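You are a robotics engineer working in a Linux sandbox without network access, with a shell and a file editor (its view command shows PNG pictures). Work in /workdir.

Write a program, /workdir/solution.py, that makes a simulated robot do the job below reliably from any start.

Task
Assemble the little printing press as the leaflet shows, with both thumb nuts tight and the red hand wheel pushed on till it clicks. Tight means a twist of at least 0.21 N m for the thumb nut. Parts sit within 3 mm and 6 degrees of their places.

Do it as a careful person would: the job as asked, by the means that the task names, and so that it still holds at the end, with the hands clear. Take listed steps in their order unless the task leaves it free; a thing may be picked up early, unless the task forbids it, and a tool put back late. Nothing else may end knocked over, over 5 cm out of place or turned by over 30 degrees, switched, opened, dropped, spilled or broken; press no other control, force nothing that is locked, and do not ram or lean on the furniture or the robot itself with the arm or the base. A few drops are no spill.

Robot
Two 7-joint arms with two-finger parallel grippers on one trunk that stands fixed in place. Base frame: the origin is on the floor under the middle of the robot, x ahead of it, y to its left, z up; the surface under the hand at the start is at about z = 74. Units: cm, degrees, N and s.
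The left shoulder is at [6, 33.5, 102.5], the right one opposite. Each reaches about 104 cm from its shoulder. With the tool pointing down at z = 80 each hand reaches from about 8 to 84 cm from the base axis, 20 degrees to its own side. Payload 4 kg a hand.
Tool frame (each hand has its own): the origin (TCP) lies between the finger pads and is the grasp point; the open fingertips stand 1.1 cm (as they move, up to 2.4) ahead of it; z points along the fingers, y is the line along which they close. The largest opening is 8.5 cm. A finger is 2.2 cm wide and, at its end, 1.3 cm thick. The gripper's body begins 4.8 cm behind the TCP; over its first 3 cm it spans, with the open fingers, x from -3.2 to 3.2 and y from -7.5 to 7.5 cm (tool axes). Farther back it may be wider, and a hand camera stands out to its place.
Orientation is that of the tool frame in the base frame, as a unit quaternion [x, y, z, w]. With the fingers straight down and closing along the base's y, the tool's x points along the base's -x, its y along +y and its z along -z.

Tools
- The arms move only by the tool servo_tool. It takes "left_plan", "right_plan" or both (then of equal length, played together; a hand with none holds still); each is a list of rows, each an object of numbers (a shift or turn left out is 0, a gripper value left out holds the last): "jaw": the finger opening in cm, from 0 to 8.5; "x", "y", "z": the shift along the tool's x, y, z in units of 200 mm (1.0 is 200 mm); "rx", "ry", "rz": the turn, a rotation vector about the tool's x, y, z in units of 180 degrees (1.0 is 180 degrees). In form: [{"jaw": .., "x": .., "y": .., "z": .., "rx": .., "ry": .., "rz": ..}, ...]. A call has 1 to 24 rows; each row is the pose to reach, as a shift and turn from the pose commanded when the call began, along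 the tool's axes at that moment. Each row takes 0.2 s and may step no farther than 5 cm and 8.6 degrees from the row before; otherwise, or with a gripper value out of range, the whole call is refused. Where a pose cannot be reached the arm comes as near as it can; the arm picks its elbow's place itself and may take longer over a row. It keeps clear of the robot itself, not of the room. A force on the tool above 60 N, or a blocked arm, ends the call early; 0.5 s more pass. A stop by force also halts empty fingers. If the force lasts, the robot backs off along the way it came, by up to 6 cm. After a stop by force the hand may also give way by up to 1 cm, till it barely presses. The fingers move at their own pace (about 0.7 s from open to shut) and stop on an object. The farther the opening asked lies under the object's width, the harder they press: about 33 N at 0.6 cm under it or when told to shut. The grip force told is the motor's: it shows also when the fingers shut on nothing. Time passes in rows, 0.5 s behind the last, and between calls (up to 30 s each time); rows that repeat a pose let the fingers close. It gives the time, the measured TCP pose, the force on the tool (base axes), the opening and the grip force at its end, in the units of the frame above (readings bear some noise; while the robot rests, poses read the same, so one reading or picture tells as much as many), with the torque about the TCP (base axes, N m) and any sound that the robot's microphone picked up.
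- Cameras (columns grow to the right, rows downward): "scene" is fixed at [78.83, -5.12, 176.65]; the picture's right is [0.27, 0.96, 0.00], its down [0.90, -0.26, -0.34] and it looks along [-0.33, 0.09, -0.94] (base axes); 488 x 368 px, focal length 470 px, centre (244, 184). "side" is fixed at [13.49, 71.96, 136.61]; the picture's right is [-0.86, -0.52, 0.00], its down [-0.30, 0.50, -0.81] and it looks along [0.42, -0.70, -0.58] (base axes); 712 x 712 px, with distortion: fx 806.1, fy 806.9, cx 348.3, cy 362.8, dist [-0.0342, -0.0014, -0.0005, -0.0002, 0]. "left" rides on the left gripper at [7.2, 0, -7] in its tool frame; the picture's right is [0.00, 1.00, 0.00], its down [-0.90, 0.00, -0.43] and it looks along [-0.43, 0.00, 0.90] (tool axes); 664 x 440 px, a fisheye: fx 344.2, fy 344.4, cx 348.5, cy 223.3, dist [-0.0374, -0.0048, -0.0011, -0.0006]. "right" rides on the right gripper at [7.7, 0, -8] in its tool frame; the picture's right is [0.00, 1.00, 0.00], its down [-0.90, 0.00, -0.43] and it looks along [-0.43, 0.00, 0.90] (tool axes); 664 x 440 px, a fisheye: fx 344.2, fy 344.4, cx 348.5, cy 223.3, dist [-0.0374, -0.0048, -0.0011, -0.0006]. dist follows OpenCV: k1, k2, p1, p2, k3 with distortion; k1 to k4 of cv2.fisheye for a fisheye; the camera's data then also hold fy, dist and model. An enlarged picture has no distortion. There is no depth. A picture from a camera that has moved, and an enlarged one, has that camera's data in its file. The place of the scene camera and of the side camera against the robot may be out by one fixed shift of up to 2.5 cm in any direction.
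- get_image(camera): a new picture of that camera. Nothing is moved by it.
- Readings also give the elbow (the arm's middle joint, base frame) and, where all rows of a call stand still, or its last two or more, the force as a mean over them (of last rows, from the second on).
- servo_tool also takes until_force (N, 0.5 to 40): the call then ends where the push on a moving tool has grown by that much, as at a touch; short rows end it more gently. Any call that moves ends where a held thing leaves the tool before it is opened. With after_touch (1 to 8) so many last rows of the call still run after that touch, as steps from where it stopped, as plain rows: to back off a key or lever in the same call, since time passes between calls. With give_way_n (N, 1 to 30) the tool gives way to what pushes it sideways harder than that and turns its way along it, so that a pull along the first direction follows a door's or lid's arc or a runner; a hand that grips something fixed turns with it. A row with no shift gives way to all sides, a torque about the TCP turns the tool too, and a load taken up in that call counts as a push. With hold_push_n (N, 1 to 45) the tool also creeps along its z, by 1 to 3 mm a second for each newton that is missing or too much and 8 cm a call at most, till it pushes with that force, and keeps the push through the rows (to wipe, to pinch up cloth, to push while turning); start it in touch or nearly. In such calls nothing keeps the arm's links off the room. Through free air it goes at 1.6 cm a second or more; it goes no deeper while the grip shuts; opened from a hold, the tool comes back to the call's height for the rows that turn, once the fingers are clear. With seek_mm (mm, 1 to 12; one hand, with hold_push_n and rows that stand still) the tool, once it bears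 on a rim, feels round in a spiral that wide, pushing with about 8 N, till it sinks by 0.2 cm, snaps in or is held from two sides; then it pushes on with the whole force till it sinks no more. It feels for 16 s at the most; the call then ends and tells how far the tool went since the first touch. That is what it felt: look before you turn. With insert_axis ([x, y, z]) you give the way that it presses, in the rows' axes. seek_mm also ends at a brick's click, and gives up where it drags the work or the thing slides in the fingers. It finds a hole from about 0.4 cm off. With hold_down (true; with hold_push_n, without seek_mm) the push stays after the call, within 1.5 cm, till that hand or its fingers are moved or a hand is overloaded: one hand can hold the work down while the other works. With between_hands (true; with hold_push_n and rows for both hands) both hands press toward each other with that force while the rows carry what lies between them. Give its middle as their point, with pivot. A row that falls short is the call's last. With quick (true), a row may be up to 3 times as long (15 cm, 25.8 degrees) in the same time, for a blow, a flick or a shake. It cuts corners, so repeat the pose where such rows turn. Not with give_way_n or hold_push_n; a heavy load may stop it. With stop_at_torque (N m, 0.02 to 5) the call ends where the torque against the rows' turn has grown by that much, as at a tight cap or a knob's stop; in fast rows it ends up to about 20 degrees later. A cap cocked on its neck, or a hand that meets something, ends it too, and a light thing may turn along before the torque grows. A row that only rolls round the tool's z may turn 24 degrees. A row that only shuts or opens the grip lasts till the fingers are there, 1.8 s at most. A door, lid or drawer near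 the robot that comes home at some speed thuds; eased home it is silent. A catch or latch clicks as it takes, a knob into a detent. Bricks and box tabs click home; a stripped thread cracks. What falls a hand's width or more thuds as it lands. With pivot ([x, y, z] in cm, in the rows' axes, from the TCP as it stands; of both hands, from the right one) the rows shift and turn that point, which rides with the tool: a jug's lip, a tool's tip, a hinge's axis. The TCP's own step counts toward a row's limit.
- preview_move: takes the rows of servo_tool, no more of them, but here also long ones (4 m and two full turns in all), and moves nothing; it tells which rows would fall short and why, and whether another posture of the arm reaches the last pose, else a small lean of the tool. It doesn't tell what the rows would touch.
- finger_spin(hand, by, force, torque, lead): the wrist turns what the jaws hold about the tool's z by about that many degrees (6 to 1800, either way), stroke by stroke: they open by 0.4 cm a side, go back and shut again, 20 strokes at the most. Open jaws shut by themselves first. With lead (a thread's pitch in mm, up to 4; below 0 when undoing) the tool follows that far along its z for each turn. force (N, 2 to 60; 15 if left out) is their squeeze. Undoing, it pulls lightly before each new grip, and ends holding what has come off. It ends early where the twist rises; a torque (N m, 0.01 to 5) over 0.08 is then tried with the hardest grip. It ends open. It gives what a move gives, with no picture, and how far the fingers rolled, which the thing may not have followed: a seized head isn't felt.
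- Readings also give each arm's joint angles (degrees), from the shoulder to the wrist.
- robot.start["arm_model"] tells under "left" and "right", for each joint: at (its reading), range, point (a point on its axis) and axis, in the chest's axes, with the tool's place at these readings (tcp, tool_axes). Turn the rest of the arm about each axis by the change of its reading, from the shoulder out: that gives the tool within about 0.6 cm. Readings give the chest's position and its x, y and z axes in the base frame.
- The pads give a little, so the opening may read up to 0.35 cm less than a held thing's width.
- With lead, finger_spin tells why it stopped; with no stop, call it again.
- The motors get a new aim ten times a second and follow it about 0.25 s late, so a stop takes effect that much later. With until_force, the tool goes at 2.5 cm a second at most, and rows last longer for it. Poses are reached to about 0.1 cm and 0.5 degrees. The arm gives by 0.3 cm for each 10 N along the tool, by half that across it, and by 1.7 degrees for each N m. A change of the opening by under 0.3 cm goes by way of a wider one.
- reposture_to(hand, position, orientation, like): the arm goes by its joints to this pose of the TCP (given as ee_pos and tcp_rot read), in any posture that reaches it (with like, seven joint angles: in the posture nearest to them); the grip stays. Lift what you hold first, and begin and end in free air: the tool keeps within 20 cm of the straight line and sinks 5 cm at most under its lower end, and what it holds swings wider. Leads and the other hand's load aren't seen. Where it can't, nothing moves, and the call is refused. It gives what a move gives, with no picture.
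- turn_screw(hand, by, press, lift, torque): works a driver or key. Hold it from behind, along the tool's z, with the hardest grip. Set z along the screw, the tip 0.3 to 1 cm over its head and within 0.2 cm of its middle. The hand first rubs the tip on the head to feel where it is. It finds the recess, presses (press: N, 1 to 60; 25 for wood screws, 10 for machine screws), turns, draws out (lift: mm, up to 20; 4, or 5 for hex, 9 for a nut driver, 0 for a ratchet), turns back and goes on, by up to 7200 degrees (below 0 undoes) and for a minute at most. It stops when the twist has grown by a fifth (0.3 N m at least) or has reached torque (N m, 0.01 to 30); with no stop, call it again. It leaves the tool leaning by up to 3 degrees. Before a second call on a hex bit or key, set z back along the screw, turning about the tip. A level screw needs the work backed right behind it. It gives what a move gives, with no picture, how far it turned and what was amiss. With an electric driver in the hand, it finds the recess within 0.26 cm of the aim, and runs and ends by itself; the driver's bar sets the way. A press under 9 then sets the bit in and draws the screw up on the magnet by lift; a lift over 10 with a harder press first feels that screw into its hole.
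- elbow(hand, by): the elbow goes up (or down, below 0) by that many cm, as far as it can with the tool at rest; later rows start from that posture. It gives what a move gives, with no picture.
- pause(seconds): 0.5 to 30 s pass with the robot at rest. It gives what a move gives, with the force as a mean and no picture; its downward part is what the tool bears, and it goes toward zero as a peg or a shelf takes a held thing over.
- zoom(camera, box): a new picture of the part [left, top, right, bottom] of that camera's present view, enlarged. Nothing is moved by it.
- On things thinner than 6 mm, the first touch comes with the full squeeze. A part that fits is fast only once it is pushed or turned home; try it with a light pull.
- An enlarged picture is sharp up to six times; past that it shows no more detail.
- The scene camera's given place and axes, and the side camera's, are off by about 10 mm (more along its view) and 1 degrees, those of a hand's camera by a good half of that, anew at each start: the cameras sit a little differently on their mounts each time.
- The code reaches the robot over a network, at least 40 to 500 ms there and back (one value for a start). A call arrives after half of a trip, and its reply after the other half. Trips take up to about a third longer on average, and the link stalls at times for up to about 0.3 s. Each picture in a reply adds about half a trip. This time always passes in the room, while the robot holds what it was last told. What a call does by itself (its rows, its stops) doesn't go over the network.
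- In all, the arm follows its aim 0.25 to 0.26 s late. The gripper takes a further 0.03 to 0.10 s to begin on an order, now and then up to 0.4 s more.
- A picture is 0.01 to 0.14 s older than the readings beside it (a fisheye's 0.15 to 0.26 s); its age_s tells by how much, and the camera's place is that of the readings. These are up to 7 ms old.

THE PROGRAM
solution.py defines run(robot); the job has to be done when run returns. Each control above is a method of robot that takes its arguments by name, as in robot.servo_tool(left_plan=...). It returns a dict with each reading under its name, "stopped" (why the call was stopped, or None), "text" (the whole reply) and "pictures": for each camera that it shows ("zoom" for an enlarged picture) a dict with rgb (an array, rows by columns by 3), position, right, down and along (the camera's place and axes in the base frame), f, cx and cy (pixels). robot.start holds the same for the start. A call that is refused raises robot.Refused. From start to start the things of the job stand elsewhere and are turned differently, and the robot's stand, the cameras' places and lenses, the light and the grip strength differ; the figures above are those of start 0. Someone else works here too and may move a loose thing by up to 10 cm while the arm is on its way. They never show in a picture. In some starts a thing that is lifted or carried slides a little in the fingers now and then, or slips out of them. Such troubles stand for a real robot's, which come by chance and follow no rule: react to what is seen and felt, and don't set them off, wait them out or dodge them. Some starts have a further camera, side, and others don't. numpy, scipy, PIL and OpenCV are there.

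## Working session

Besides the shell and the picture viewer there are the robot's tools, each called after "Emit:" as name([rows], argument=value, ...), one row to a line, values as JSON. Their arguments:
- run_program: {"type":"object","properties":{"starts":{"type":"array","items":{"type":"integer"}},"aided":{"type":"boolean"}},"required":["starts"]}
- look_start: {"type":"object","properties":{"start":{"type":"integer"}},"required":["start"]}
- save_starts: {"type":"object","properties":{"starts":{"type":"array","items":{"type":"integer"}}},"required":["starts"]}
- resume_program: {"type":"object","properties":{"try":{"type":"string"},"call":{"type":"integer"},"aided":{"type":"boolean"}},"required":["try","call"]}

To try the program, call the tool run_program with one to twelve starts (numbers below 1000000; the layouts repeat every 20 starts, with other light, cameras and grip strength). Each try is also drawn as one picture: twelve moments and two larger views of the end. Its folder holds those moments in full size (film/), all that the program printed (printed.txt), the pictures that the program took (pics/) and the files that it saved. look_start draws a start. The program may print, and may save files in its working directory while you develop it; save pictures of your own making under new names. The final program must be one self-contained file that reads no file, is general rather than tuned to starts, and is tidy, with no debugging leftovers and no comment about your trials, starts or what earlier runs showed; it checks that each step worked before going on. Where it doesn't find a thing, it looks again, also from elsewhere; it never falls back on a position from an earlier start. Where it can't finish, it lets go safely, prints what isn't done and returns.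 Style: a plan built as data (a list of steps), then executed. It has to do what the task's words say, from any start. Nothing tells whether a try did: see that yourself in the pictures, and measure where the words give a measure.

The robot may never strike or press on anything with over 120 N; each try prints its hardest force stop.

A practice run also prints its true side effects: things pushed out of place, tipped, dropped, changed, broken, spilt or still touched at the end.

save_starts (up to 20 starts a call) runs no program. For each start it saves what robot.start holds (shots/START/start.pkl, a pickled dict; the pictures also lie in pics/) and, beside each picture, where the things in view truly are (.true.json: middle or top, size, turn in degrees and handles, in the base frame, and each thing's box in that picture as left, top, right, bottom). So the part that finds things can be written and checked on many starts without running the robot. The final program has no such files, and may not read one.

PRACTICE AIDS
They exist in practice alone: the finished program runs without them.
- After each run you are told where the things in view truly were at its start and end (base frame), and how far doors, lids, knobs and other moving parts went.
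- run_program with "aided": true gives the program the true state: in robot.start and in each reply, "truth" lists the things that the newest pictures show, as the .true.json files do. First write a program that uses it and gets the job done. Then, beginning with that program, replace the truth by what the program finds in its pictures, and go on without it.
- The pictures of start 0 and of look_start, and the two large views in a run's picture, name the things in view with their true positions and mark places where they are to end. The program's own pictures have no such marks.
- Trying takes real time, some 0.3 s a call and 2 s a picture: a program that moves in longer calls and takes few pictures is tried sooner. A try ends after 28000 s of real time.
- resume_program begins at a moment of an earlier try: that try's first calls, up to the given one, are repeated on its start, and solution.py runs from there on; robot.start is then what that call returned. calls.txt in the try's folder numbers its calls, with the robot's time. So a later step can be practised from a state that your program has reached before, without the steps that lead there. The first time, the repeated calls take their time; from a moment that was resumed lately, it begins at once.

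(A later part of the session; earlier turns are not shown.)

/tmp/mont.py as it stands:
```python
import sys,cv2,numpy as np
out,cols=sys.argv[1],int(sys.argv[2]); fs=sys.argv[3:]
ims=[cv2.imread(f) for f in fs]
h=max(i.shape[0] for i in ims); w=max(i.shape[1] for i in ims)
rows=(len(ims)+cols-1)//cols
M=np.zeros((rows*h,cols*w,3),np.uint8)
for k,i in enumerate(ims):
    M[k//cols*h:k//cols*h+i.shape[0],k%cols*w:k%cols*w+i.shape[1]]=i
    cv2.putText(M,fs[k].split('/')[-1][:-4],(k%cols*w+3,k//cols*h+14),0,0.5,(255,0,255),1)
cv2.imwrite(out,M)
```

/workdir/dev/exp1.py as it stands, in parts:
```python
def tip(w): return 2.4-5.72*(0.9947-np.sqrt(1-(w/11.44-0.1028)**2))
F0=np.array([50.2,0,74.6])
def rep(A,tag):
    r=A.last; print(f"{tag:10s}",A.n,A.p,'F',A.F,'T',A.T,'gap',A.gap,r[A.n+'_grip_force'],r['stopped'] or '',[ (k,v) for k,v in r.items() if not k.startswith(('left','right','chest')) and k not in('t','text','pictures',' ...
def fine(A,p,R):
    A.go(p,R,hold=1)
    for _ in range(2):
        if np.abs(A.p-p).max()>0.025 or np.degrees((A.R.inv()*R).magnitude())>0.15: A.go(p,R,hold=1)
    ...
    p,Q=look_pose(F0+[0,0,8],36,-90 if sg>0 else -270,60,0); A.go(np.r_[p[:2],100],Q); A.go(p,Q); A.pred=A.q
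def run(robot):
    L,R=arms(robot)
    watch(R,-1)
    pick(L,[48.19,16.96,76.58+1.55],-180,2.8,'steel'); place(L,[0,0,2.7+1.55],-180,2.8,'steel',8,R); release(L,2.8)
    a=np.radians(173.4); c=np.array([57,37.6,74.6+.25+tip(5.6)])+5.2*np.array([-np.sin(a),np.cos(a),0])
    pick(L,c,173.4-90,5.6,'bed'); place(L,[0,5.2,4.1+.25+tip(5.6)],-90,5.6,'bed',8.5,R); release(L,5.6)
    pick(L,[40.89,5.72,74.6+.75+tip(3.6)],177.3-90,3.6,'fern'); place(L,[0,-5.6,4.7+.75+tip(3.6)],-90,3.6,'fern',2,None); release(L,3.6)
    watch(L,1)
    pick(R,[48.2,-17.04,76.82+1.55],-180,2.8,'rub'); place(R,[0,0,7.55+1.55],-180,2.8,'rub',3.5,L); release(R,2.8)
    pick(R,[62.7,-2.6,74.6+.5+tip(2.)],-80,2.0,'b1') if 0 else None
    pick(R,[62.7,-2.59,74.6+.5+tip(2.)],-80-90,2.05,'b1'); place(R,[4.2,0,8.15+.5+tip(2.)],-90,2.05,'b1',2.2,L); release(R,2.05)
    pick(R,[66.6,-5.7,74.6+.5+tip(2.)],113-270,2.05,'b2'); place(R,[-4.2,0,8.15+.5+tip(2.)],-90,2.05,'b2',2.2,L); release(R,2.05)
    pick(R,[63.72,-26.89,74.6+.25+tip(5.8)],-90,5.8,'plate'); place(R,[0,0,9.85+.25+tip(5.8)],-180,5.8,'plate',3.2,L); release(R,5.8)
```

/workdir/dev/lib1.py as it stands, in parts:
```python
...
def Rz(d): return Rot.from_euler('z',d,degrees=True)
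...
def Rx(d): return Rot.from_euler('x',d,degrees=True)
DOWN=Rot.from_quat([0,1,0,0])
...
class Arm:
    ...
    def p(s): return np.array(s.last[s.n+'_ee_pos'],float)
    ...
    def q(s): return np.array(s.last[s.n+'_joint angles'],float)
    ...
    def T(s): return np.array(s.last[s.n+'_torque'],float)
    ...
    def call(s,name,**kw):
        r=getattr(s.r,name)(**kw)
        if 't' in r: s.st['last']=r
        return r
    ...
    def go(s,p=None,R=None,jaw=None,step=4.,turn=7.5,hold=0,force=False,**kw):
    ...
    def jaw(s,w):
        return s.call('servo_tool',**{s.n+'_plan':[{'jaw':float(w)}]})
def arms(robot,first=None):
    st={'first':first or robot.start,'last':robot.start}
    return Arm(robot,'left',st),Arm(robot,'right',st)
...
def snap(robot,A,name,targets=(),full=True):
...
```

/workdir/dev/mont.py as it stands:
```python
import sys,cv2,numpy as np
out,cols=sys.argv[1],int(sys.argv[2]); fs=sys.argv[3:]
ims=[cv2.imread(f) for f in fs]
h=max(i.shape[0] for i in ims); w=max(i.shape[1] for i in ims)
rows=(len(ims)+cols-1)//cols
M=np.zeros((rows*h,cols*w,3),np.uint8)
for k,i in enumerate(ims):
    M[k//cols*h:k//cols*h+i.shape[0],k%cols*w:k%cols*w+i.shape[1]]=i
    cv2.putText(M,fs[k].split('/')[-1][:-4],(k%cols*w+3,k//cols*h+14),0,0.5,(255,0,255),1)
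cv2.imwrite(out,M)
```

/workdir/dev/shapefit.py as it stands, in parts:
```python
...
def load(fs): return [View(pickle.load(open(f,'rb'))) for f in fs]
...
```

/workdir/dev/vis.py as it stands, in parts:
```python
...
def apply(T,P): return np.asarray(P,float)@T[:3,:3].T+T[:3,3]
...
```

View /tmp/m.png

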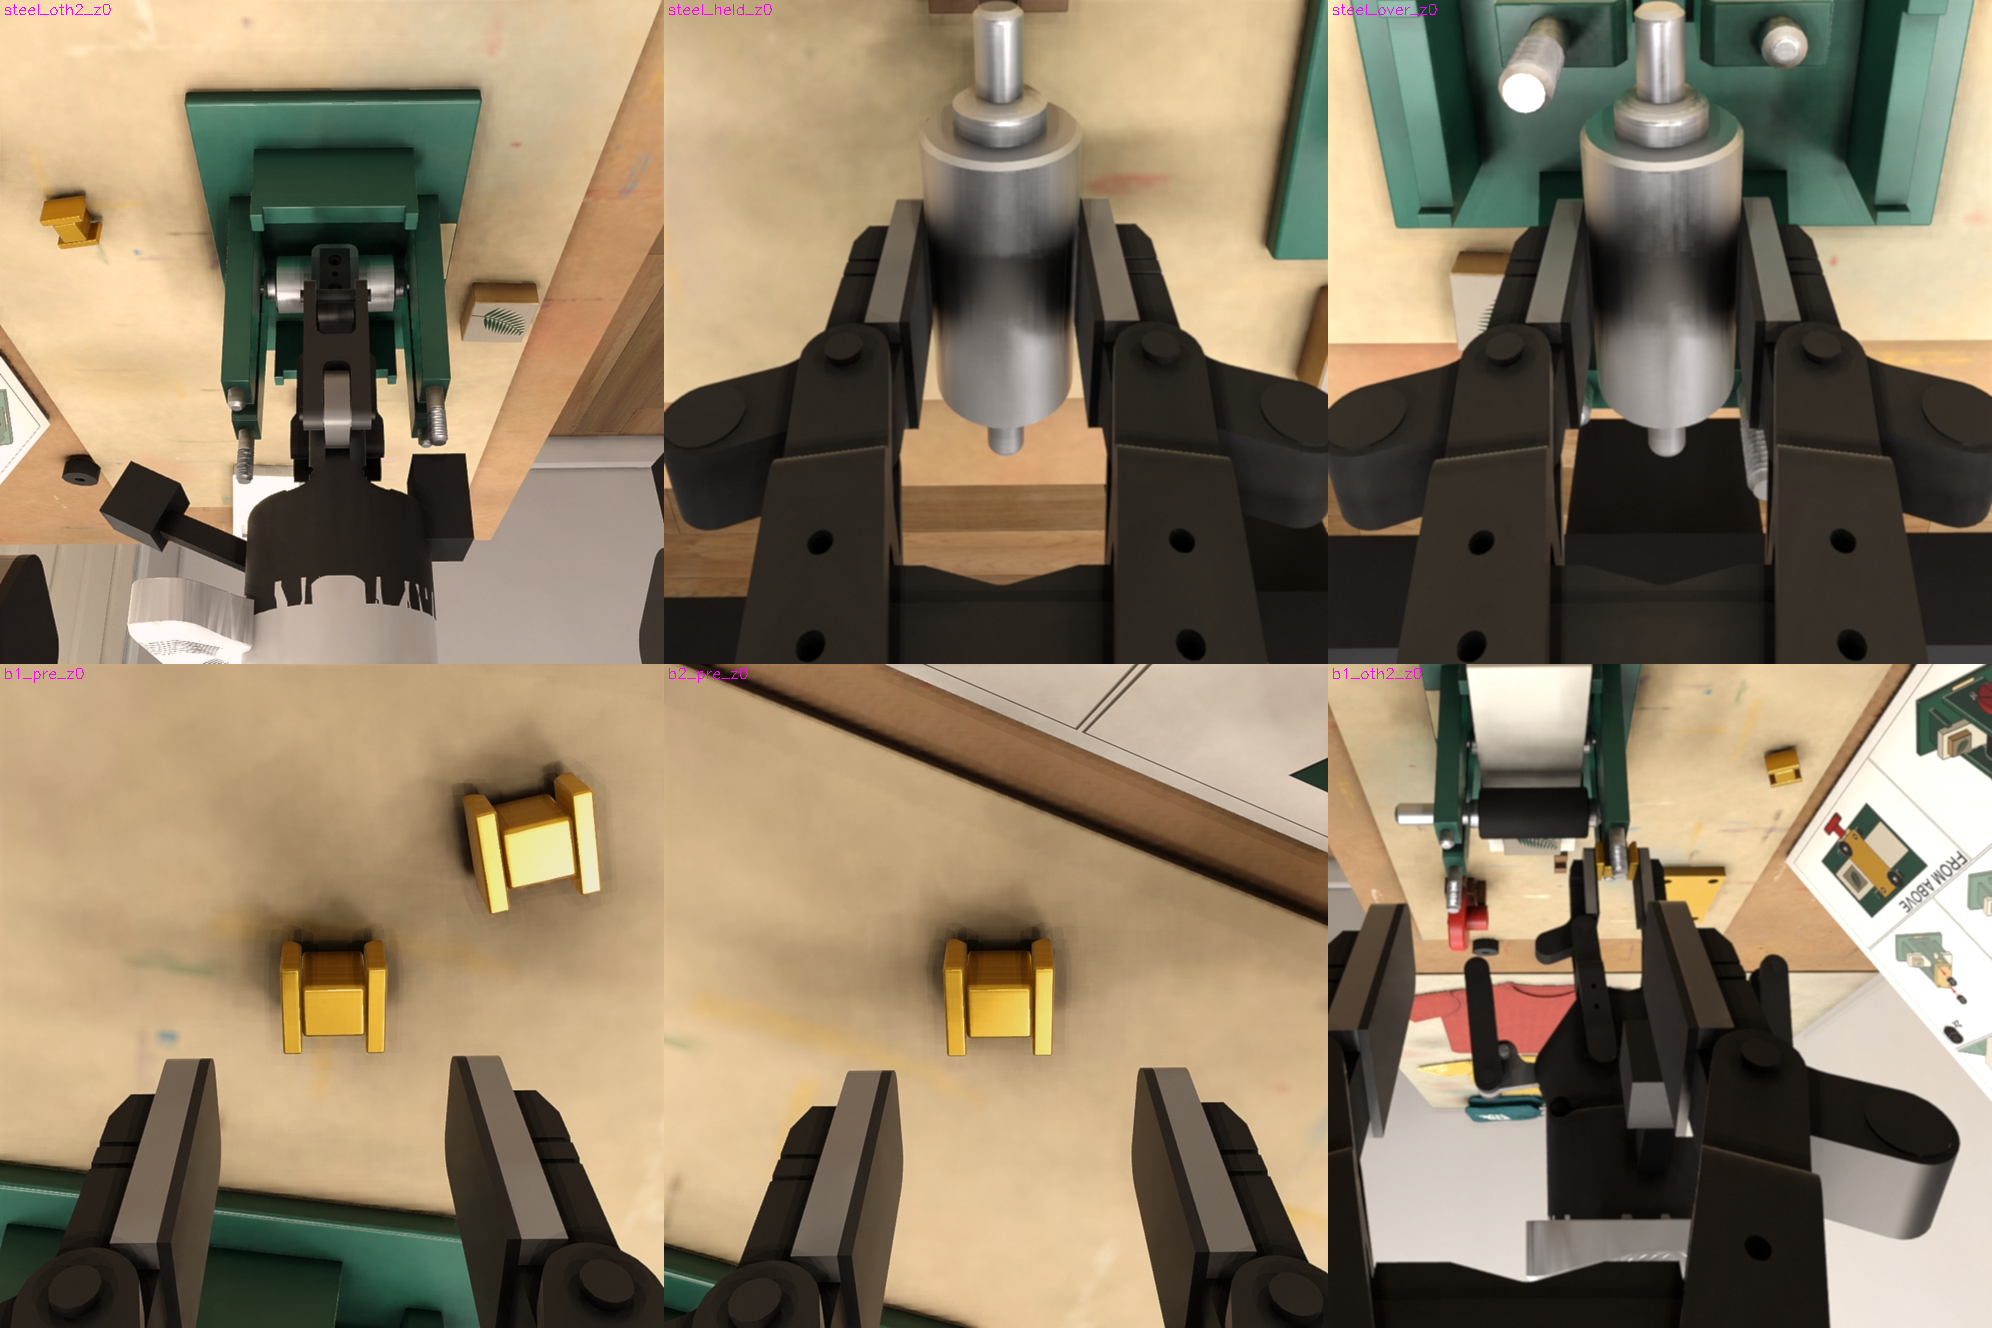

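```bash
cd /workdir && D=runs/007_start0; sed 's/ \[(.truth.*//; s/stopped in row.*//' $D/printed.txt | grep -v -E '^(stopped|\w+_(pre|held|over|oth))' | cut -c1-110 | head -50; python3 dev/mont.py /tmp/m.png 3 $D/{bed_held_z0,bed_over_z0,fern_over_z0,rub_over_z0,b1_over_z0,plate_over_z0}.png
```

```text
at         left [48.23 16.97 78.14] F [-0.3 -0.1  0.3] T [ 0.03  0.02 -0.04] gap 4.46 0.1 
shut       left [48.23 16.99 78.15] F [0.3 0.2 0.2] T [-0.01 -0.01  0.05] gap 2.75 33.7 
up         left [48.2  17.02 82.12] F [ 0.6  0.5 -2.8] T [-0.02  0.01 -0.02] gap 2.75 32.7 
above      left [5.020e+01 4.000e-02 8.684e+01] F [ 0.2 -0.6 -2.3] T [-0.02 -0.01  0.08] gap 2.75 32.9 
down       left [50.18  0.1  84.74] F [-0.4  0.3 -2.5] T [-0.02  0.   -0.02] gap 2.75 32.3 
down       left [ 5.014e+01 -4.000e-02  8.281e+01] F [ 0.8  1.1 -3. ] T [-0.02 -0.02  0.  ] gap 2.75 32.6 
down       left [ 5.019e+01 -3.000e-02  8.076e+01] F [-0.4  2.1 -2.8] T [ 0.03  0.   -0.06] gap 2.75 32.9 
down       left [ 5.021e+01 -1.000e-02  7.931e+01] F [-0.1  0.9 -2.7] T [-0.01  0.02 -0.06] gap 2.75 32.3 
touch      left [5.016e+01 5.000e-02 7.886e+01] F [-0.3 -0.1 -2.1] T [ 0.03 -0.03 -0.03] gap 2.75 32.7 
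   rel [-0.04  0.05  0.01]
rest       left [5.018e+01 5.000e-02 7.889e+01] F [ 0.8 -0.5 -1.8] T [-0.01  0.02  0.03] gap 2.75 32.7 
open       left [5.027e+01 4.000e-02 7.888e+01] F [ 0.4  0.5 -0.2] T [-0.01  0.    0.  ] gap 3.77 0.0 
at         left [56.45 32.36 76.76] F [0.4 0.3 1. ] T [ 0.03  0.03 -0.01] gap 7.13 0.2 
shut       left [56.38 32.4  76.81] F [ 0.  -0.8 -0.8] T [0.01 0.02 0.01] gap 5.6 32.5 
up         left [56.56 32.44 80.82] F [-0.3  0.1 -1. ] T [-0.06  0.01 -0.01] gap 5.6 32.7 
above      left [50.25  5.26 89.46] F [ 1.  -0.6 -0.6] T [0.05 0.   0.01] gap 5.6 32.9 
down       left [50.12  5.22 87.53] F [-0.5 -0.2 -0.5] T [0.05 0.01 0.03] gap 5.6 33.0 
down       left [50.18  5.23 85.49] F [0.  0.1 0. ] T [ 0.03 -0.02 -0.03] gap 5.6 32.6 
down       left [50.26  5.15 83.61] F [-0.8 -0.5 -1. ] T [0.08 0.04 0.03] gap 5.6 32.9 
down       left [50.13  5.18 81.51] F [-1.   0.  -1.3] T [ 0.05 -0.03 -0.01] gap 5.6 33.4 
touch      left [50.17  5.27 81.13] F [0.1 0.  1.4] T [ 0.03 -0.02  0.  ] gap 5.6 33.0 
   rel [-0.03        0.07        0.19469331]
rest       left [50.16  5.27 81.13] F [ 0.4 -0.7 -0.5] T [ 0.06 -0.01  0.01] gap 5.6 33.5 
open       left [50.16  5.28 81.13] F [0.6 0.2 1.2] T [ 0.01  0.02 -0.02] gap 6.62 0.2 
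at         left [40.83  5.67 77.69] F [-1.2  0.6 -1. ] T [-0.01  0.03 -0.01] gap 5.26 0.1 
shut       left [40.84  5.67 77.7 ] F [-0.7 -0.3 -0.3] T [-0.01  0.02  0.04] gap 3.59 32.8 
up         left [40.92  5.72 81.73] F [-0.1  0.2  0.6] T [ 0.02  0.05 -0.02] gap 3.59 32.3 
above      left [50.21 -5.61 84.3 ] F [-0.1  0.4  0.2] T [0.01 0.01 0.01] gap 3.59 32.4 
down       left [50.11 -5.67 82.87] F [ 0.  -0.3 -0.8] T [-0.02  0.03 -0.05] gap 3.59 32.2 
touch      left [50.2  -5.61 82.42] F [0.9 0.6 0.5] T [-0.01  0.   -0.01] gap 3.59 32.6 
   rel [ 0.         -0.01        0.06955924]
rest       left [50.2  -5.61 82.42] F [0.6 0.1 0. ] T [0.02 0.   0.05] gap 3.59 32.4 
open       left [50.2  -5.61 82.42] F [ 0.4  0.2 -0.4] T [ 0.01 -0.01  0.01] gap 4.59 0.1 
at         right [ 48.02 -17.16  78.45] F [-0.6 -0.4 -0.2] T [ 0.03  0.02 -0.01] gap 4.46 0.0 
shut       right [ 48.01 -17.04  78.53] F [-0.8  2.7  0.3] T [ 0.04 -0.02  0.  ] gap 2.79 33.4 
up         right [ 48.29 -17.    82.3 ] F [-0.8 -0.6 -1.9] T [ 0.02  0.01 -0.01] gap 2.79 32.8 
above      right [5.012e+01 6.000e-02 8.716e+01] F [ 0.7  0.6 -3.3] T [-0.01  0.    0.  ] gap 2.79 32.7 
down       right [5.015e+01 8.000e-02 8.519e+01] F [-0.4  0.  -1.3] T [ 0.01 -0.01 -0.04] gap 2.79 32.4 
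down       right [5.016e+01 5.000e-02 8.408e+01] F [-0.1 -0.2 -2.3] T [-0.03 -0.04 -0.04] gap 2.79 32.7 
touch      right [5.017e+01 3.000e-02 8.390e+01] F [-0.7 -0.3  0.7] T [-0.01 -0.04  0.02] gap 2.79 32.9 
   rel [-0.03  0.03  0.2 ]
rest       right [5.017e+01 3.000e-02 8.390e+01] F [ 0.  -0.5  0.3] T [-0.02 -0.03 -0.04] gap 2.79 32.5 
open       right [5.018e+01 3.000e-02 8.391e+01] F [ 0.6  0.2 -0.2] T [-0.01  0.02  0.03] gap 3.78 0.1 
at         right [62.49 -2.72 77.48] F [-0.3 -0.6 -0.5] T [ 0.01 -0.02  0.01] gap 3.65 0.1 
shut       right [62.5  -2.72 77.48] F [1.1 0.4 1.4] T [ 0.03 -0.02 -0.01] gap 2.13 33.1 
up         right [62.61 -2.6  81.46] F [-0.2 -1.  -0.7] T [-0.03 -0.02 -0.01] gap 2.13 32.7 
above      right [5.429e+01 2.000e-02 8.788e+01] F [ 1.1  0.  -0.8] T [ 0.02 -0.01  0.  ] gap 2.13 33.1 
down       right [ 5.444e+01 -3.000e-02  8.711e+01] F [-0.1 -1.9  1.5] T [-0.02 -0.04  0.01] gap 2.13 33.4 
touch      right [ 5.445e+01 -4.000e-02  8.706e+01] F [-1.  -1.3  0.4] T [-0.07 -0.02  0.  ] gap 2.13 33.0 
   rel [ 0.05      -0.04       1.3945399]
```

View /tmp/m.png

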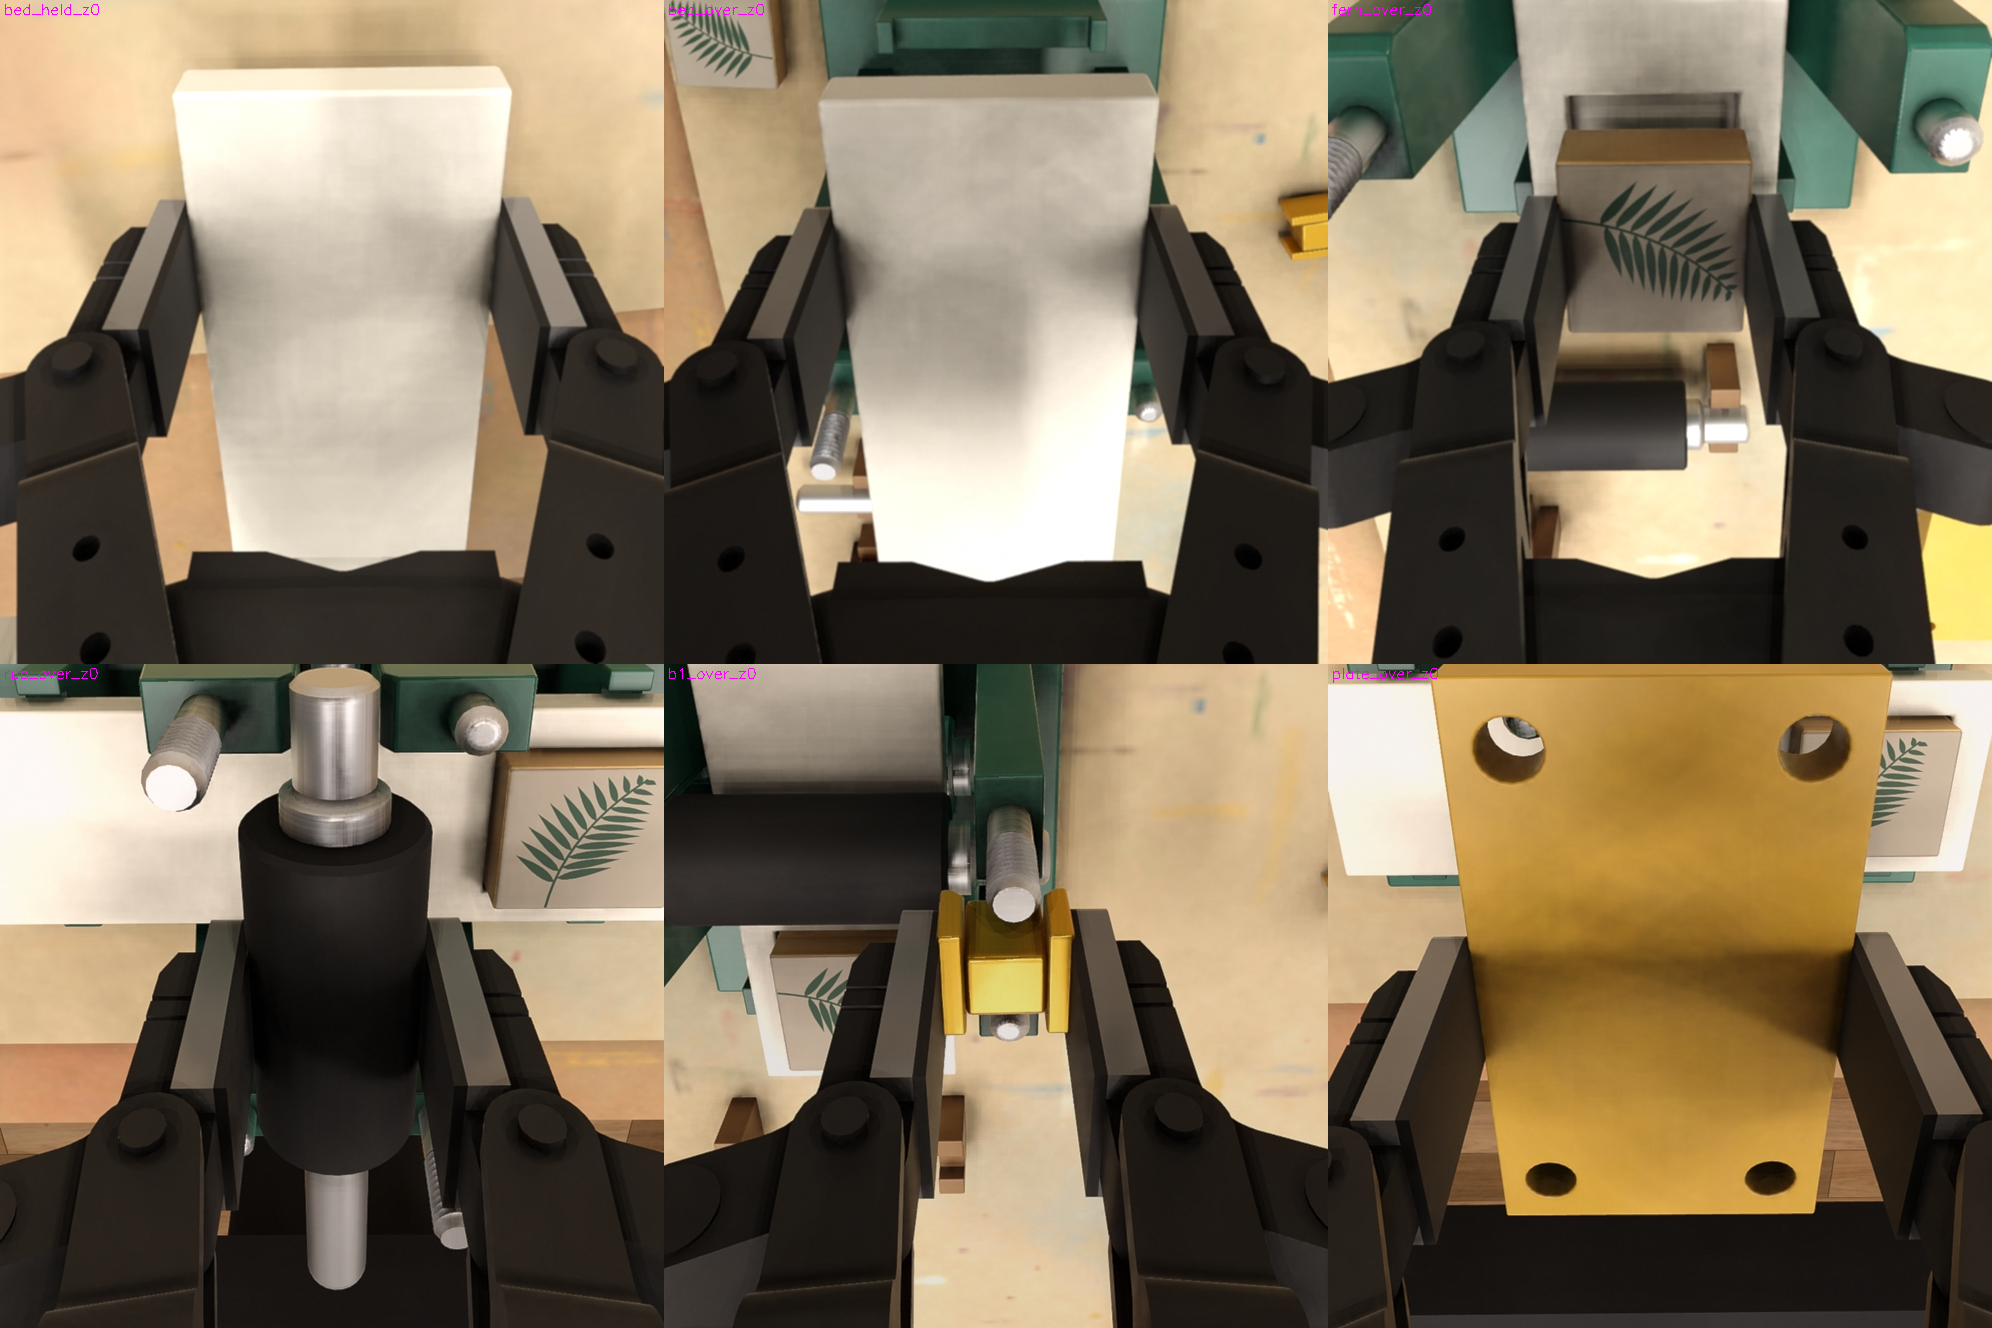

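```bash
cd /workdir && python3 - <<'E'
s=open('dev/exp1.py').read()
s=s[:s.index('def run(robot)')].replace("'pictures','stopped')","'pictures','stopped','truth')").replace("r['stopped'] or ''","(r['stopped'] or '')[:300]").replace('''A.n,A.p,''','''round(r['t'],1),A.n,A.p.tolist(),''')
open('dev/expb.py','w').write(s)
E
cat > dev/exp2.py <<'E'
def short(r): return '\n'.join(l for l in r['text'].split('\n') if not l.startswith(('left','chest','right_elbow','truth')))
def run(robot):
    first=pickle.load(open('/workdir/shots/0/start.pkl','rb'))
    L,R=arms(robot,first)
    L.pred=L.q
    R.go([50,-20,97],Rz(-90)*DOWN); rep(R,'t0')
    def raw(rows,tag):
        p0=R.p; R0=R.R; r=R.call('servo_tool',right_plan=rows); print(tag,round(r['t'],1),np.round(R0.inv().apply(R.p-p0),2),np.round((R0.inv()*R.R).as_rotvec(degrees=True),2))
    for i in range(3): raw([{'x':0}]*3,'hold')
    for d in (.05,.05,.05,-.05,-.05,-.05,-.1,.1,.2,-.2): raw([{'x':d/20}],f'x{d}')
    for d in (.05,.05,.05,-.05,-.05,-.05,-.1,.1,.2,-.2): raw([{'y':d/20}],f'y{d}')
    for d in (1,1,1,-1,-1,-1): raw([{'z':d/20*k/5} for k in range(1,6)],f'z{d}'); raw([{'x':0}]*3,'  hold')
    Q=Rx(4.4)*Rz(-91.2)*DOWN; p=np.array([44.99,-39.82,74.92])+Rx(4.4).apply([0,0,-.15+tip(2.9)])
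    R.go(np.r_[p[:2],90],Q,jaw=4.4); fine(R,p+[0,0,2],Q); R.go(p,Q,step=.3,until_force=4); fine(R,p,Q); R.jaw(0); rep(R,'shut'); err=Q.inv().apply(R.p-p); print(err)
    R.go(p+[0,0,4]); snap(robot,R,'nut_held',[(R.p-[0,0,2],70)]); R.go(np.r_[p[:2],97])
    Q=Rz(-200)*DOWN; p=F0+[-4.2,-2,12.35+.7+tip(2.9)]+Q.apply([err[0],0,0])
    R.go(np.r_[p[:2],97],Q); fine(R,p+[0,0,.6],Q); rep(R,'above'); snap(robot,R,'nut_over',[(R.p-[0,0,2],70)])
    R.go(p-[0,0,1.5],Q,step=.08,until_force=4); rep(R,'touch'); print(R.p-p)
    snap(robot,L,'nut_oth',[(R.p-[0,0,2.5],50)])
    for i in range(5):
        r=R.call('finger_spin',hand='right',by=1080,lead=1.25,torque=0.3); print(short(r))
        snap(robot,L,f'nut_oth{i}',[(R.p-[0,0,2.5],50)])
        if r['stopped']: break
E
cat dev/lib1.py dev/expb.py dev/exp2.py > solution.py; tail -1 runs/007_start0/calls.txt
```

```text
257 399.6 s servo_tool
```

Emit:
resume_program(try="007_start0", call=257)

```text
start 0: the program ran to its end; ended at 671 s after 73 calls; force stops 0; side effects: none; picture: runs/008_start0/film.png
truly, at the start (base frame, cm): steel roller middle [48.2, 17.0, 76.6], turned -90.0 degrees; rubber roller middle [47.0, -17.0, 76.8], turned -90.0 degrees; press bed middle [57.0, 37.6, 75.1], turned 83.0 degrees; fern printing block middle [40.9, 5.7, 75.3], turned 87.0 degrees; brass bearing middle [62.7, -2.6, 75.4], turned -170.0 degrees; brass bearing middle [66.6, -5.7, 75.4], turned 23.0 degrees; top plate middle [63.7, -26.9, 75.1], turned 0.0 degrees; thumb nut middle [71.4, 29.0, 74.9], turned -129.0 degrees; thumb nut middle [45.0, -39.8, 74.9], turned -16.0 degrees; red hand wheel middle [44.6, -24.9, 77.9], turned -90.0 degrees; hand press frame middle [50.2, 0.0, 80.8], turned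 -90.0 degrees; beige project board middle [54.2, 0.0, 75.4], turned -90.0 degrees; printing press leaflet middle [81.2, 0.0, 87.3], turned -90.0 degrees
truly, at the end (base frame, cm): steel roller middle [50.2, 0.0, 77.3], turned -90.0 degrees; rubber roller middle [49.1, 0.0, 82.2], turned -90.0 degrees; press bed middle [50.1, 0.0, 79.3], turned -90.0 degrees; fern printing block middle [50.2, -5.6, 80.1], turned -90.0 degrees; brass bearing middle [54.4, 0.0, 83.6], turned -90.0 degrees; brass bearing middle [63.1, -12.6, 75.4], turned 20.0 degrees; top plate middle [50.2, 0.1, 84.9], turned -90.0 degrees; thumb nut middle [71.4, 29.0, 74.9], turned -129.0 degrees; thumb nut middle [46.0, -2.0, 86.3], turned -157.0 degrees; red hand wheel middle [44.6, -24.9, 77.9], turned -90.0 degrees; hand press frame middle [50.2, 0.0, 80.8], turned -90.0 degrees; beige project board middle [54.2, 0.0, 75.4], turned -90.0 degrees; printing press leaflet middle [81.2, 0.0, 87.3], turned -90.0 degrees
33.9 112.7  25.8  38.4  76.9] [ 0.  0.  0.  0.  0. -0. -0.]
above      466.4 right [46.04, -1.99, 90.55] F [-0.2 -0.3 -0.7] T [-0.04  0.04  0.  ] gap 2.8 32.8  
nut_over [46.04 -1.99 90.56] [ 7.625 -0.097 -8.05 ] [ 26.5  35.4 -18.2  86.1  12.1  60.3 -67.7] [ 0. -0.  0.  0.  0. -0. -0.]
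stopped: stopped in row 17 (right hand): the force on the tool changed by as much as was asked; the commanded pose now lies on the row's line, as far along as the tool got
touch      473.4 right [46.09, -2.01, 89.38] F [ 0.8 -0.1  0.2] T [-0.08 -0.07 -0.04] gap 2.8 32.6 stopped in row 17 (right hand): the force on the tool changed by as much as was asked; the commanded pose now lies on the row's line, as far along as the tool got [('stopped in row 17 (right hand)', "the force on the tool changed by as much as was asked; the commanded pose now lies on the row's line, as far along as the tool got")]
[ 0.06728759 -0.00173336 -0.63499403]
nut_oth [50.28 20.34 98.3 ] [ 7.276 -0.106 -6.968] [  5.5  25.5  16.7  97.1 -43.2  71.8 -61. ] [0. 0. 0. 0. 0. 0. 0.]
t: 538.2
right_ee_pos: [45.96, -1.96, 89.16]
right_tcp_rot: [-0.174, 0.985, 0.003, 0.007]
right_ft_force: [0.6, -0.3, 0.2]
right_mean force: [-0.13, 0.0, 0.16]
right_torque: [0.02, 0.0, -0.01]
right_finger_gap: 4.22
right_grip_force: 0.1
right_joint angles: [61.5, 38.3, 39.4, 89.7, -26.9, 60.9, -175.2]
fingers rolled: 860.0
strokes: 6
nut_oth0 [50.28 20.34 98.3 ] [ 7.276 -0.116 -6.968] [  5.4  25.5  16.7  97.1 -43.2  71.8 -61. ] [-0.  0.  0.  0.  0.  0.  0.]
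t: 600.7
right_ee_pos: [46.0, -1.95, 89.02]
right_tcp_rot: [-0.085, 0.996, -0.003, 0.006]
right_ft_force: [0.3, -0.2, 0.0]
right_mean force: [-0.22, -0.12, -0.01]
right_torque: [0.03, 0.03, 0.03]
right_finger_gap: 4.22
right_grip_force: 0.1
right_joint angles: [70.7, 44.7, 57.7, 89.6, -39.5, 67.5, -175.6]
fingers rolled: 730.0
strokes: 5
nut_oth1 [50.27 20.34 98.3 ] [ 7.276 -0.106 -6.968] [  5.4  25.5  16.6  97.1 -43.1  71.8 -61. ] [-0.  0. -0.  0.  0.  0.  0.]
t: 668.4
right_ee_pos: [45.93, -1.99, 88.91]
right_tcp_rot: [1.0, 0.01, 0.008, -0.003]
right_ft_force: [0.6, -0.5, -0.4]
right_mean force: [-0.12, -0.06, -0.12]
right_torque: [0.02, 0.02, -0.01]
right_finger_gap: 4.22
right_grip_force: 0.2
right_joint angles: [40.5, 34.4, 4.1, 89.1, -2.5, 55.7, -34.5]
fingers rolled: 608.0
strokes: 6
stopped: the twist at the wrist rose to the torque asked for
nut_oth2 [50.28 20.34 98.3 ] [ 7.276 -0.116 -6.968] [  5.4  25.5  16.6  97.1 -43.1  71.8 -61. ] [-0.  0. -0.  0.  0.  0.  0.]
```

```bash
cd /workdir; cat $(ls -d runs/* | tail -1)/printed.txt | cut -c1-400 | head -130
```

```text
t0         391.7 right [50.05, -20.06, 96.87] F [-0.2  0.5  0.4] T [-0.02 -0.01  0.  ] gap 6.83 0.0  
hold 393.2 [ 0.   -0.04 -0.  ] [ 0.   -0.    0.24]
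hold 394.6 [0. 0. 0.] [0. 0. 0.]
hold 396.2 [0. 0. 0.] [0. 0. 0.]
x0.05 397.3 [0. 0. 0.] [0. 0. 0.]
x0.05 398.4 [0. 0. 0.] [0. 0. 0.]
x0.05 399.5 [ 0.17  0.04 -0.01] [0. 0. 0.]
x-0.05 400.6 [-0.01  0.    0.  ] [0. 0. 0.]
x-0.05 401.7 [-0.13  0.07 -0.01] [0. 0. 0.]
x-0.05 402.8 [ 0.01 -0.01  0.01] [0. 0. 0.]
x-0.1 403.8 [-0.2  -0.03  0.  ] [0. 0. 0.]
x0.1 404.9 [0.13 0.02 0.01] [0. 0. 0.]
x0.2 406.0 [ 0.21 -0.03 -0.  ] [ 0.08 -0.08 -0.  ]
x-0.2 407.1 [-0.18 -0.06 -0.01] [-0.08  0.08  0.  ]
y0.05 408.2 [-0.06  0.11  0.03] [0. 0. 0.]
y0.05 409.3 [-0.02  0.09  0.1 ] [ 0.16 -0.   -0.  ]
y0.05 410.4 [ 0.12  0.02 -0.1 ] [-0.16  0.    0.  ]
y-0.05 411.5 [-0.01 -0.    0.02] [0. 0. 0.]
y-0.05 412.6 [ 0.03 -0.09 -0.05] [0. 0. 0.]
y-0.05 413.7 [0.   0.01 0.01] [0. 0. 0.]
y-0.1 414.8 [-0.09 -0.17 -0.01] [0. 0. 0.]
y0.1 415.9 [0.01 0.01 0.01] [0. 0. 0.]
y0.2 417.0 [ 0.09  0.22 -0.02] [ 0.16 -0.   -0.  ]
y-0.2 418.0 [-0.09 -0.12  0.11] [-0.16  0.    0.  ]
z1 419.9 [0.07 0.03 0.94] [ 0.16 -0.   -0.  ]
  hold 421.4 [-0.01  0.01 -0.01] [-0.16  0.    0.  ]
z1 423.3 [-0.1   0.02  0.92] [ 0.16 -0.   -0.  ]
  hold 424.8 [ 0.03  0.01 -0.02] [-0.16  0.    0.  ]
z1 426.6 [ 0.06 -0.06  1.06] [ 0.16 -0.16 -0.  ]
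  hold 428.1 [-0.    0.01 -0.01] [-0.16  0.16  0.  ]
z-1 430.1 [-0.01  0.04 -0.89] [0. 0. 0.]
  hold 431.5 [-0.   -0.01 -0.  ] [0. 0. 0.]
z-1 433.4 [-0.01  0.01 -1.03] [0. 0. 0.]
  hold 434.9 [ 0.01 -0.01  0.01] [0. 0. 0.]
z-1 436.9 [ 0.06 -0.11 -0.99] [0. 0. 0.]
  hold 438.3 [-0.02 -0.    0.04] [0. 0. 0.]
shut       452.6 right [44.97, -39.97, 77.19] F [0.4 0.  1. ] T [0.03 0.01 0.04] gap 2.87 33.3  
[ 0.02417004 -0.02051068 -0.05982358]
nut_held [ 44.87 -39.93  80.94] [ 7.819 -0.045 -8.067] [-37.   37.8 -33.9 112.7  25.8  38.4  76.9] [ 0.  0.  0.  0.  0. -0. -0.]
above      466.4 right [46.04, -1.99, 90.55] F [-0.2 -0.3 -0.7] T [-0.04  0.04  0.  ] gap 2.8 32.8  
nut_over [46.04 -1.99 90.56] [ 7.625 -0.097 -8.05 ] [ 26.5  35.4 -18.2  86.1  12.1  60.3 -67.7] [ 0. -0.  0.  0.  0. -0. -0.]
stopped: stopped in row 17 (right hand): the force on the tool changed by as much as was asked; the commanded pose now lies on the row's line, as far along as the tool got
touch      473.4 right [46.09, -2.01, 89.38] F [ 0.8 -0.1  0.2] T [-0.08 -0.07 -0.04] gap 2.8 32.6 stopped in row 17 (right hand): the force on the tool changed by as much as was asked; the commanded pose now lies on the row's line, as far along as the tool got [('stopped in row 17 (right hand)', "the force on the tool changed by as much as was asked; the commanded pose now lies on the row's line,
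[ 0.06728759 -0.00173336 -0.63499403]
nut_oth [50.28 20.34 98.3 ] [ 7.276 -0.106 -6.968] [  5.5  25.5  16.7  97.1 -43.2  71.8 -61. ] [0. 0. 0. 0. 0. 0. 0.]
t: 538.2
right_ee_pos: [45.96, -1.96, 89.16]
right_tcp_rot: [-0.174, 0.985, 0.003, 0.007]
right_ft_force: [0.6, -0.3, 0.2]
right_mean force: [-0.13, 0.0, 0.16]
right_torque: [0.02, 0.0, -0.01]
right_finger_gap: 4.22
right_grip_force: 0.1
right_joint angles: [61.5, 38.3, 39.4, 89.7, -26.9, 60.9, -175.2]
fingers rolled: 860.0
strokes: 6
nut_oth0 [50.28 20.34 98.3 ] [ 7.276 -0.116 -6.968] [  5.4  25.5  16.7  97.1 -43.2  71.8 -61. ] [-0.  0.  0.  0.  0.  0.  0.]
t: 600.7
right_ee_pos: [46.0, -1.95, 89.02]
right_tcp_rot: [-0.085, 0.996, -0.003, 0.006]
right_ft_force: [0.3, -0.2, 0.0]
right_mean force: [-0.22, -0.12, -0.01]
right_torque: [0.03, 0.03, 0.03]
right_finger_gap: 4.22
right_grip_force: 0.1
right_joint angles: [70.7, 44.7, 57.7, 89.6, -39.5, 67.5, -175.6]
fingers rolled: 730.0
strokes: 5
nut_oth1 [50.27 20.34 98.3 ] [ 7.276 -0.106 -6.968] [  5.4  25.5  16.6  97.1 -43.1  71.8 -61. ] [-0.  0. -0.  0.  0.  0.  0.]
t: 668.4
right_ee_pos: [45.93, -1.99, 88.91]
right_tcp_rot: [1.0, 0.01, 0.008, -0.003]
right_ft_force: [0.6, -0.5, -0.4]
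right_mean force: [-0.12, -0.06, -0.12]
right_torque: [0.02, 0.02, -0.01]
right_finger_gap: 4.22
right_grip_force: 0.2
right_joint angles: [40.5, 34.4, 4.1, 89.1, -2.5, 55.7, -34.5]
fingers rolled: 608.0
strokes: 6
stopped: the twist at the wrist rose to the torque asked for
nut_oth2 [50.28 20.34 98.3 ] [ 7.276 -0.116 -6.968] [  5.4  25.5  16.6  97.1 -43.1  71.8 -61. ] [-0.  0. -0.  0.  0.  0.  0.]
```

```bash
cd /workdir && cat > dev/exp3.py <<'E'
def short(r): return '\n'.join(l for l in r['text'].split('\n') if not l.startswith(('left','chest','right_elbow','truth','right_j','right j')))
def run(robot):
    first=pickle.load(open('/workdir/shots/0/start.pkl','rb'))
    L,R=arms(robot,first)
    L.pred=L.q
    Q=Rx(4.4)*Rz(-91.2)*DOWN; p=np.array([44.99,-39.82,74.92])+Rx(4.4).apply([0,0,-.15+tip(2.9)])
    R.go(np.r_[p[:2],95],Q,jaw=4.4); fine(R,p+[0,0,2],Q); R.go(p,Q,step=.3,until_force=4); fine(R,p,Q); R.jaw(0); rep(R,'shut'); err=Q.inv().apply(R.p-p); print(err)
    R.go(p+[0,0,4]); R.go(np.r_[p[:2],97])
    Q=Rz(-200)*DOWN; p=F0+[-4.2,-2,12.35+.7+tip(2.9)]+Q.apply([err[0],0,0])
    R.go(np.r_[p[:2],97],Q); R.go(R.p,Rz(-155-R.q[6])*Q); Q=R.R; print(R.q)
    Q=Rz(np.degrees(np.arctan2(*(-Q.as_matrix()[1::-1,0]))))*DOWN; p=F0+[-4.2,-2,12.35+.7+tip(2.9)]+Q.apply([err[0],0,0])
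    fine(R,p+[0,0,.6],Q); rep(R,'above')
    R.go(p-[0,0,1.5],Q,step=.08,until_force=4); rep(R,'touch'); print(R.p-p)
    def roll(a,dz,n,**kw):
        rows=[{'rz':a*k/n/180,'z':dz*k/n/20} for k in range(1,n+1)]
        q0=R.q[6]; r=R.call('servo_tool',right_plan=rows,**kw); rep(R,f'roll{R.q[6]-q0:.0f}'); print('   ',R.q); return r
    sgn=1
    for i in range(10):
        r=roll(300,.104,20,stop_at_torque=.15)
        if r['stopped']: break
        R.jaw(4.); roll(-300,0,13); R.jaw(0); rep(R,'shut')
    R.call('pause',seconds=1); print(short(R.last))
    for i in range(8):
        r=roll(2,0,2); R.call('pause',seconds=.5); rep(R,'   p')
        if abs(R.T[2])>.33: break
    R.jaw(4.); rep(R,'open'); R.go(R.p+[0,0,8])
    Q=Rz(-180)*DOWN; p=np.array([44.61-.9,-24.96,77.93+1.2])
    R.go(np.r_[p[:2],97],Q,jaw=7.5); fine(R,p+[0,0,5],Q); snap(robot,R,'wheel_pre',[(p-[0,0,1],130)]); R.go(p,Q,step=.4,until_force=5); fine(R,p,Q); R.jaw(0); rep(R,'shut'); err=R.p-p
    R.go(R.p+[0,0,4],step=1); snap(robot,R,'wheel_held',[(R.p-[0,0,1],130)]); R.go(np.r_[p[:2],97])
    p=F0+[-8.2,0,7.57+1.2]+err*[1,0,1]
    R.go(np.r_[p[:2]-[2.6,0],97],Q); fine(R,p-[2.6,0,0],Q); rep(R,'front'); snap(robot,R,'wheel_over',[(R.p-[0,0,1],130)]); snap(robot,L,'wheel_oth',[(R.p-[0,0,1],70)])
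    for f in (6,10,14,18,22,26,30):
        r=R.go(p+[.5,0,0],Q,step=.1,until_force=f); print(f,R.p-p); print(short(r))
        snap(robot,L,f'wheel_oth{f}',[(R.p-[0,0,1],70)])
        if 'click' in r['text']: break
    R.jaw(7.5); R.go(R.p+[0,0,10])
E
cat dev/lib1.py dev/expb.py dev/exp3.py > solution.py
```

```text
(no output)
```

Emit:
resume_program(try="007_start0", call=257)

```text
start 0: the program ran to its end; ended at 635 s after 123 calls; force stops 0; side effects: none; picture: runs/009_start0/film.png
truly, at the start (base frame, cm): steel roller middle [48.2, 17.0, 76.6], turned -90.0 degrees; rubber roller middle [47.0, -17.0, 76.8], turned -90.0 degrees; press bed middle [57.0, 37.6, 75.1], turned 83.0 degrees; fern printing block middle [40.9, 5.7, 75.3], turned 87.0 degrees; brass bearing middle [62.7, -2.6, 75.4], turned -170.0 degrees; brass bearing middle [66.6, -5.7, 75.4], turned 23.0 degrees; top plate middle [63.7, -26.9, 75.1], turned 0.0 degrees; thumb nut middle [71.4, 29.0, 74.9], turned -129.0 degrees; thumb nut middle [45.0, -39.8, 74.9], turned -16.0 degrees; red hand wheel middle [44.6, -24.9, 77.9], turned -90.0 degrees; hand press frame middle [50.2, 0.0, 80.8], turned -90.0 degrees; beige project board middle [54.2, 0.0, 75.4], turned -90.0 degrees; printing press leaflet middle [81.2, 0.0, 87.3], turned -90.0 degrees
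truly, at the end (base frame, cm): steel roller middle [50.4, 0.0, 77.3], turned -90.0 degrees; rubber roller middle [49.3, 0.0, 82.2], turned -90.0 degrees; press bed middle [50.4, 0.0, 79.3], turned -90.0 degrees; fern printing block middle [50.4, -5.6, 80.1], turned -90.0 degrees; brass bearing middle [63.2, -12.6, 75.4], turned 20.0 degrees; top plate middle [50.5, 0.1, 84.9], turned -90.0 degrees; thumb nut middle [71.5, 29.0, 74.9], turned -129.0 degrees; thumb nut middle [46.2, -2.0, 86.3], turned 118.0 degrees; red hand wheel middle [43.3, 0.0, 82.2], turned -90.0 degrees; hand press frame middle [50.4, 0.0, 80.8], turned -90.0 degrees; beige project board middle [54.3, 0.0, 75.4], turned -90.0 degrees; printing press leaflet middle [81.2, 0.0, 87.3], turned -90.0 degrees
, -0.05, -0.09]
right_finger_gap: 5.8
right_grip_force: 32.4
heard: snap
stopped in row 13 (right hand): the force on the tool changed by as much as was asked; the commanded pose now lies on the row's line, as far along as the tool got
wheel_oth6 [50.27 20.34 98.3 ] [ 7.244 -0.094 -6.975] [  5.4  25.5  16.7  97.1 -43.2  71.8 -61. ] [-0.  0.  0.  0.  0.  0.  0.]
10 [0.18 0.03 0.03]
t: 607.9
right_ee_pos: [42.2, 0.03, 83.41]
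right_tcp_rot: [1.0, 0.0, -0.002, 0.0]
right_ft_force: [-8.2, -2.8, 3.9]
right_torque: [-0.05, -0.07, -0.36]
right_finger_gap: 5.8
right_grip_force: 33.3
wheel_oth10 [50.25 20.34 98.31] [ 7.244 -0.094 -6.975] [  5.4  25.5  16.7  97.1 -43.2  71.8 -61. ] [-0.  0.  0.  0.  0.  0.  0.]
14 [ 0.21  0.04 -0.01]
t: 612.3
right_ee_pos: [42.23, 0.04, 83.37]
right_tcp_rot: [1.0, 0.001, -0.002, 0.001]
right_ft_force: [-10.1, -1.1, 4.5]
right_torque: [-0.04, 0.0, -0.35]
right_finger_gap: 5.8
right_grip_force: 33.0
wheel_oth14 [50.25 20.34 98.32] [ 7.248 -0.113 -6.957] [  5.4  25.5  16.7  97.1 -43.2  71.8 -61. ] [-0.  0.  0.  0.  0.  0.  0.]
18 [2.50000000e-01 3.00000000e-02 1.42108547e-14]
t: 616.4
right_ee_pos: [42.27, 0.03, 83.38]
right_tcp_rot: [1.0, 0.001, -0.002, 0.0]
right_ft_force: [-12.9, -2.5, 4.4]
right_torque: [-0.03, 0.14, -0.4]
right_finger_gap: 5.79
right_grip_force: 32.3
wheel_oth18 [50.24 20.34 98.32] [ 7.236 -0.094 -6.97 ] [  5.4  25.5  16.7  97.1 -43.2  71.8 -61. ] [-0.  0.  0.  0.  0.  0.  0.]
22 [ 0.27  0.04 -0.02]
t: 620.5
right_ee_pos: [42.29, 0.04, 83.36]
right_tcp_rot: [1.0, 0.001, -0.002, -0.001]
right_ft_force: [-17.0, -0.5, 4.0]
right_torque: [0.0, 0.16, -0.43]
right_finger_gap: 5.8
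right_grip_force: 32.8
wheel_oth22 [50.24 20.34 98.32] [ 7.239 -0.104 -6.983] [  5.4  25.5  16.7  97.1 -43.2  71.8 -61. ] [-0.  0.  0.  0.  0.  0.  0.]
26 [ 0.35  0.03 -0.01]
t: 624.6
right_ee_pos: [42.37, 0.03, 83.37]
right_tcp_rot: [1.0, 0.004, -0.004, -0.001]
right_ft_force: [-19.8, -1.1, 4.9]
right_torque: [-0.04, 0.2, -0.34]
right_finger_gap: 5.8
right_grip_force: 33.1
wheel_oth26 [50.23 20.34 98.33] [ 7.244 -0.094 -6.975] [  5.4  25.5  16.7  97.1 -43.2  71.8 -61. ] [-0.  0.  0.  0.  0.  0.  0.]
30 [ 0.4   0.04 -0.01]
t: 628.5
right_ee_pos: [42.42, 0.04, 83.37]
right_tcp_rot: [1.0, 0.004, -0.003, 0.001]
right_ft_force: [-20.6, 0.0, 4.5]
right_torque: [0.0, 0.29, -0.24]
right_finger_gap: 5.8
right_grip_force: 33.2
wheel_oth30 [50.23 20.34 98.33] [ 7.244 -0.104 -6.975] [  5.4  25.5  16.7  97.1 -43.2  71.8 -61. ] [-0.  0.  0.  0.  0.  0.  0.]
```

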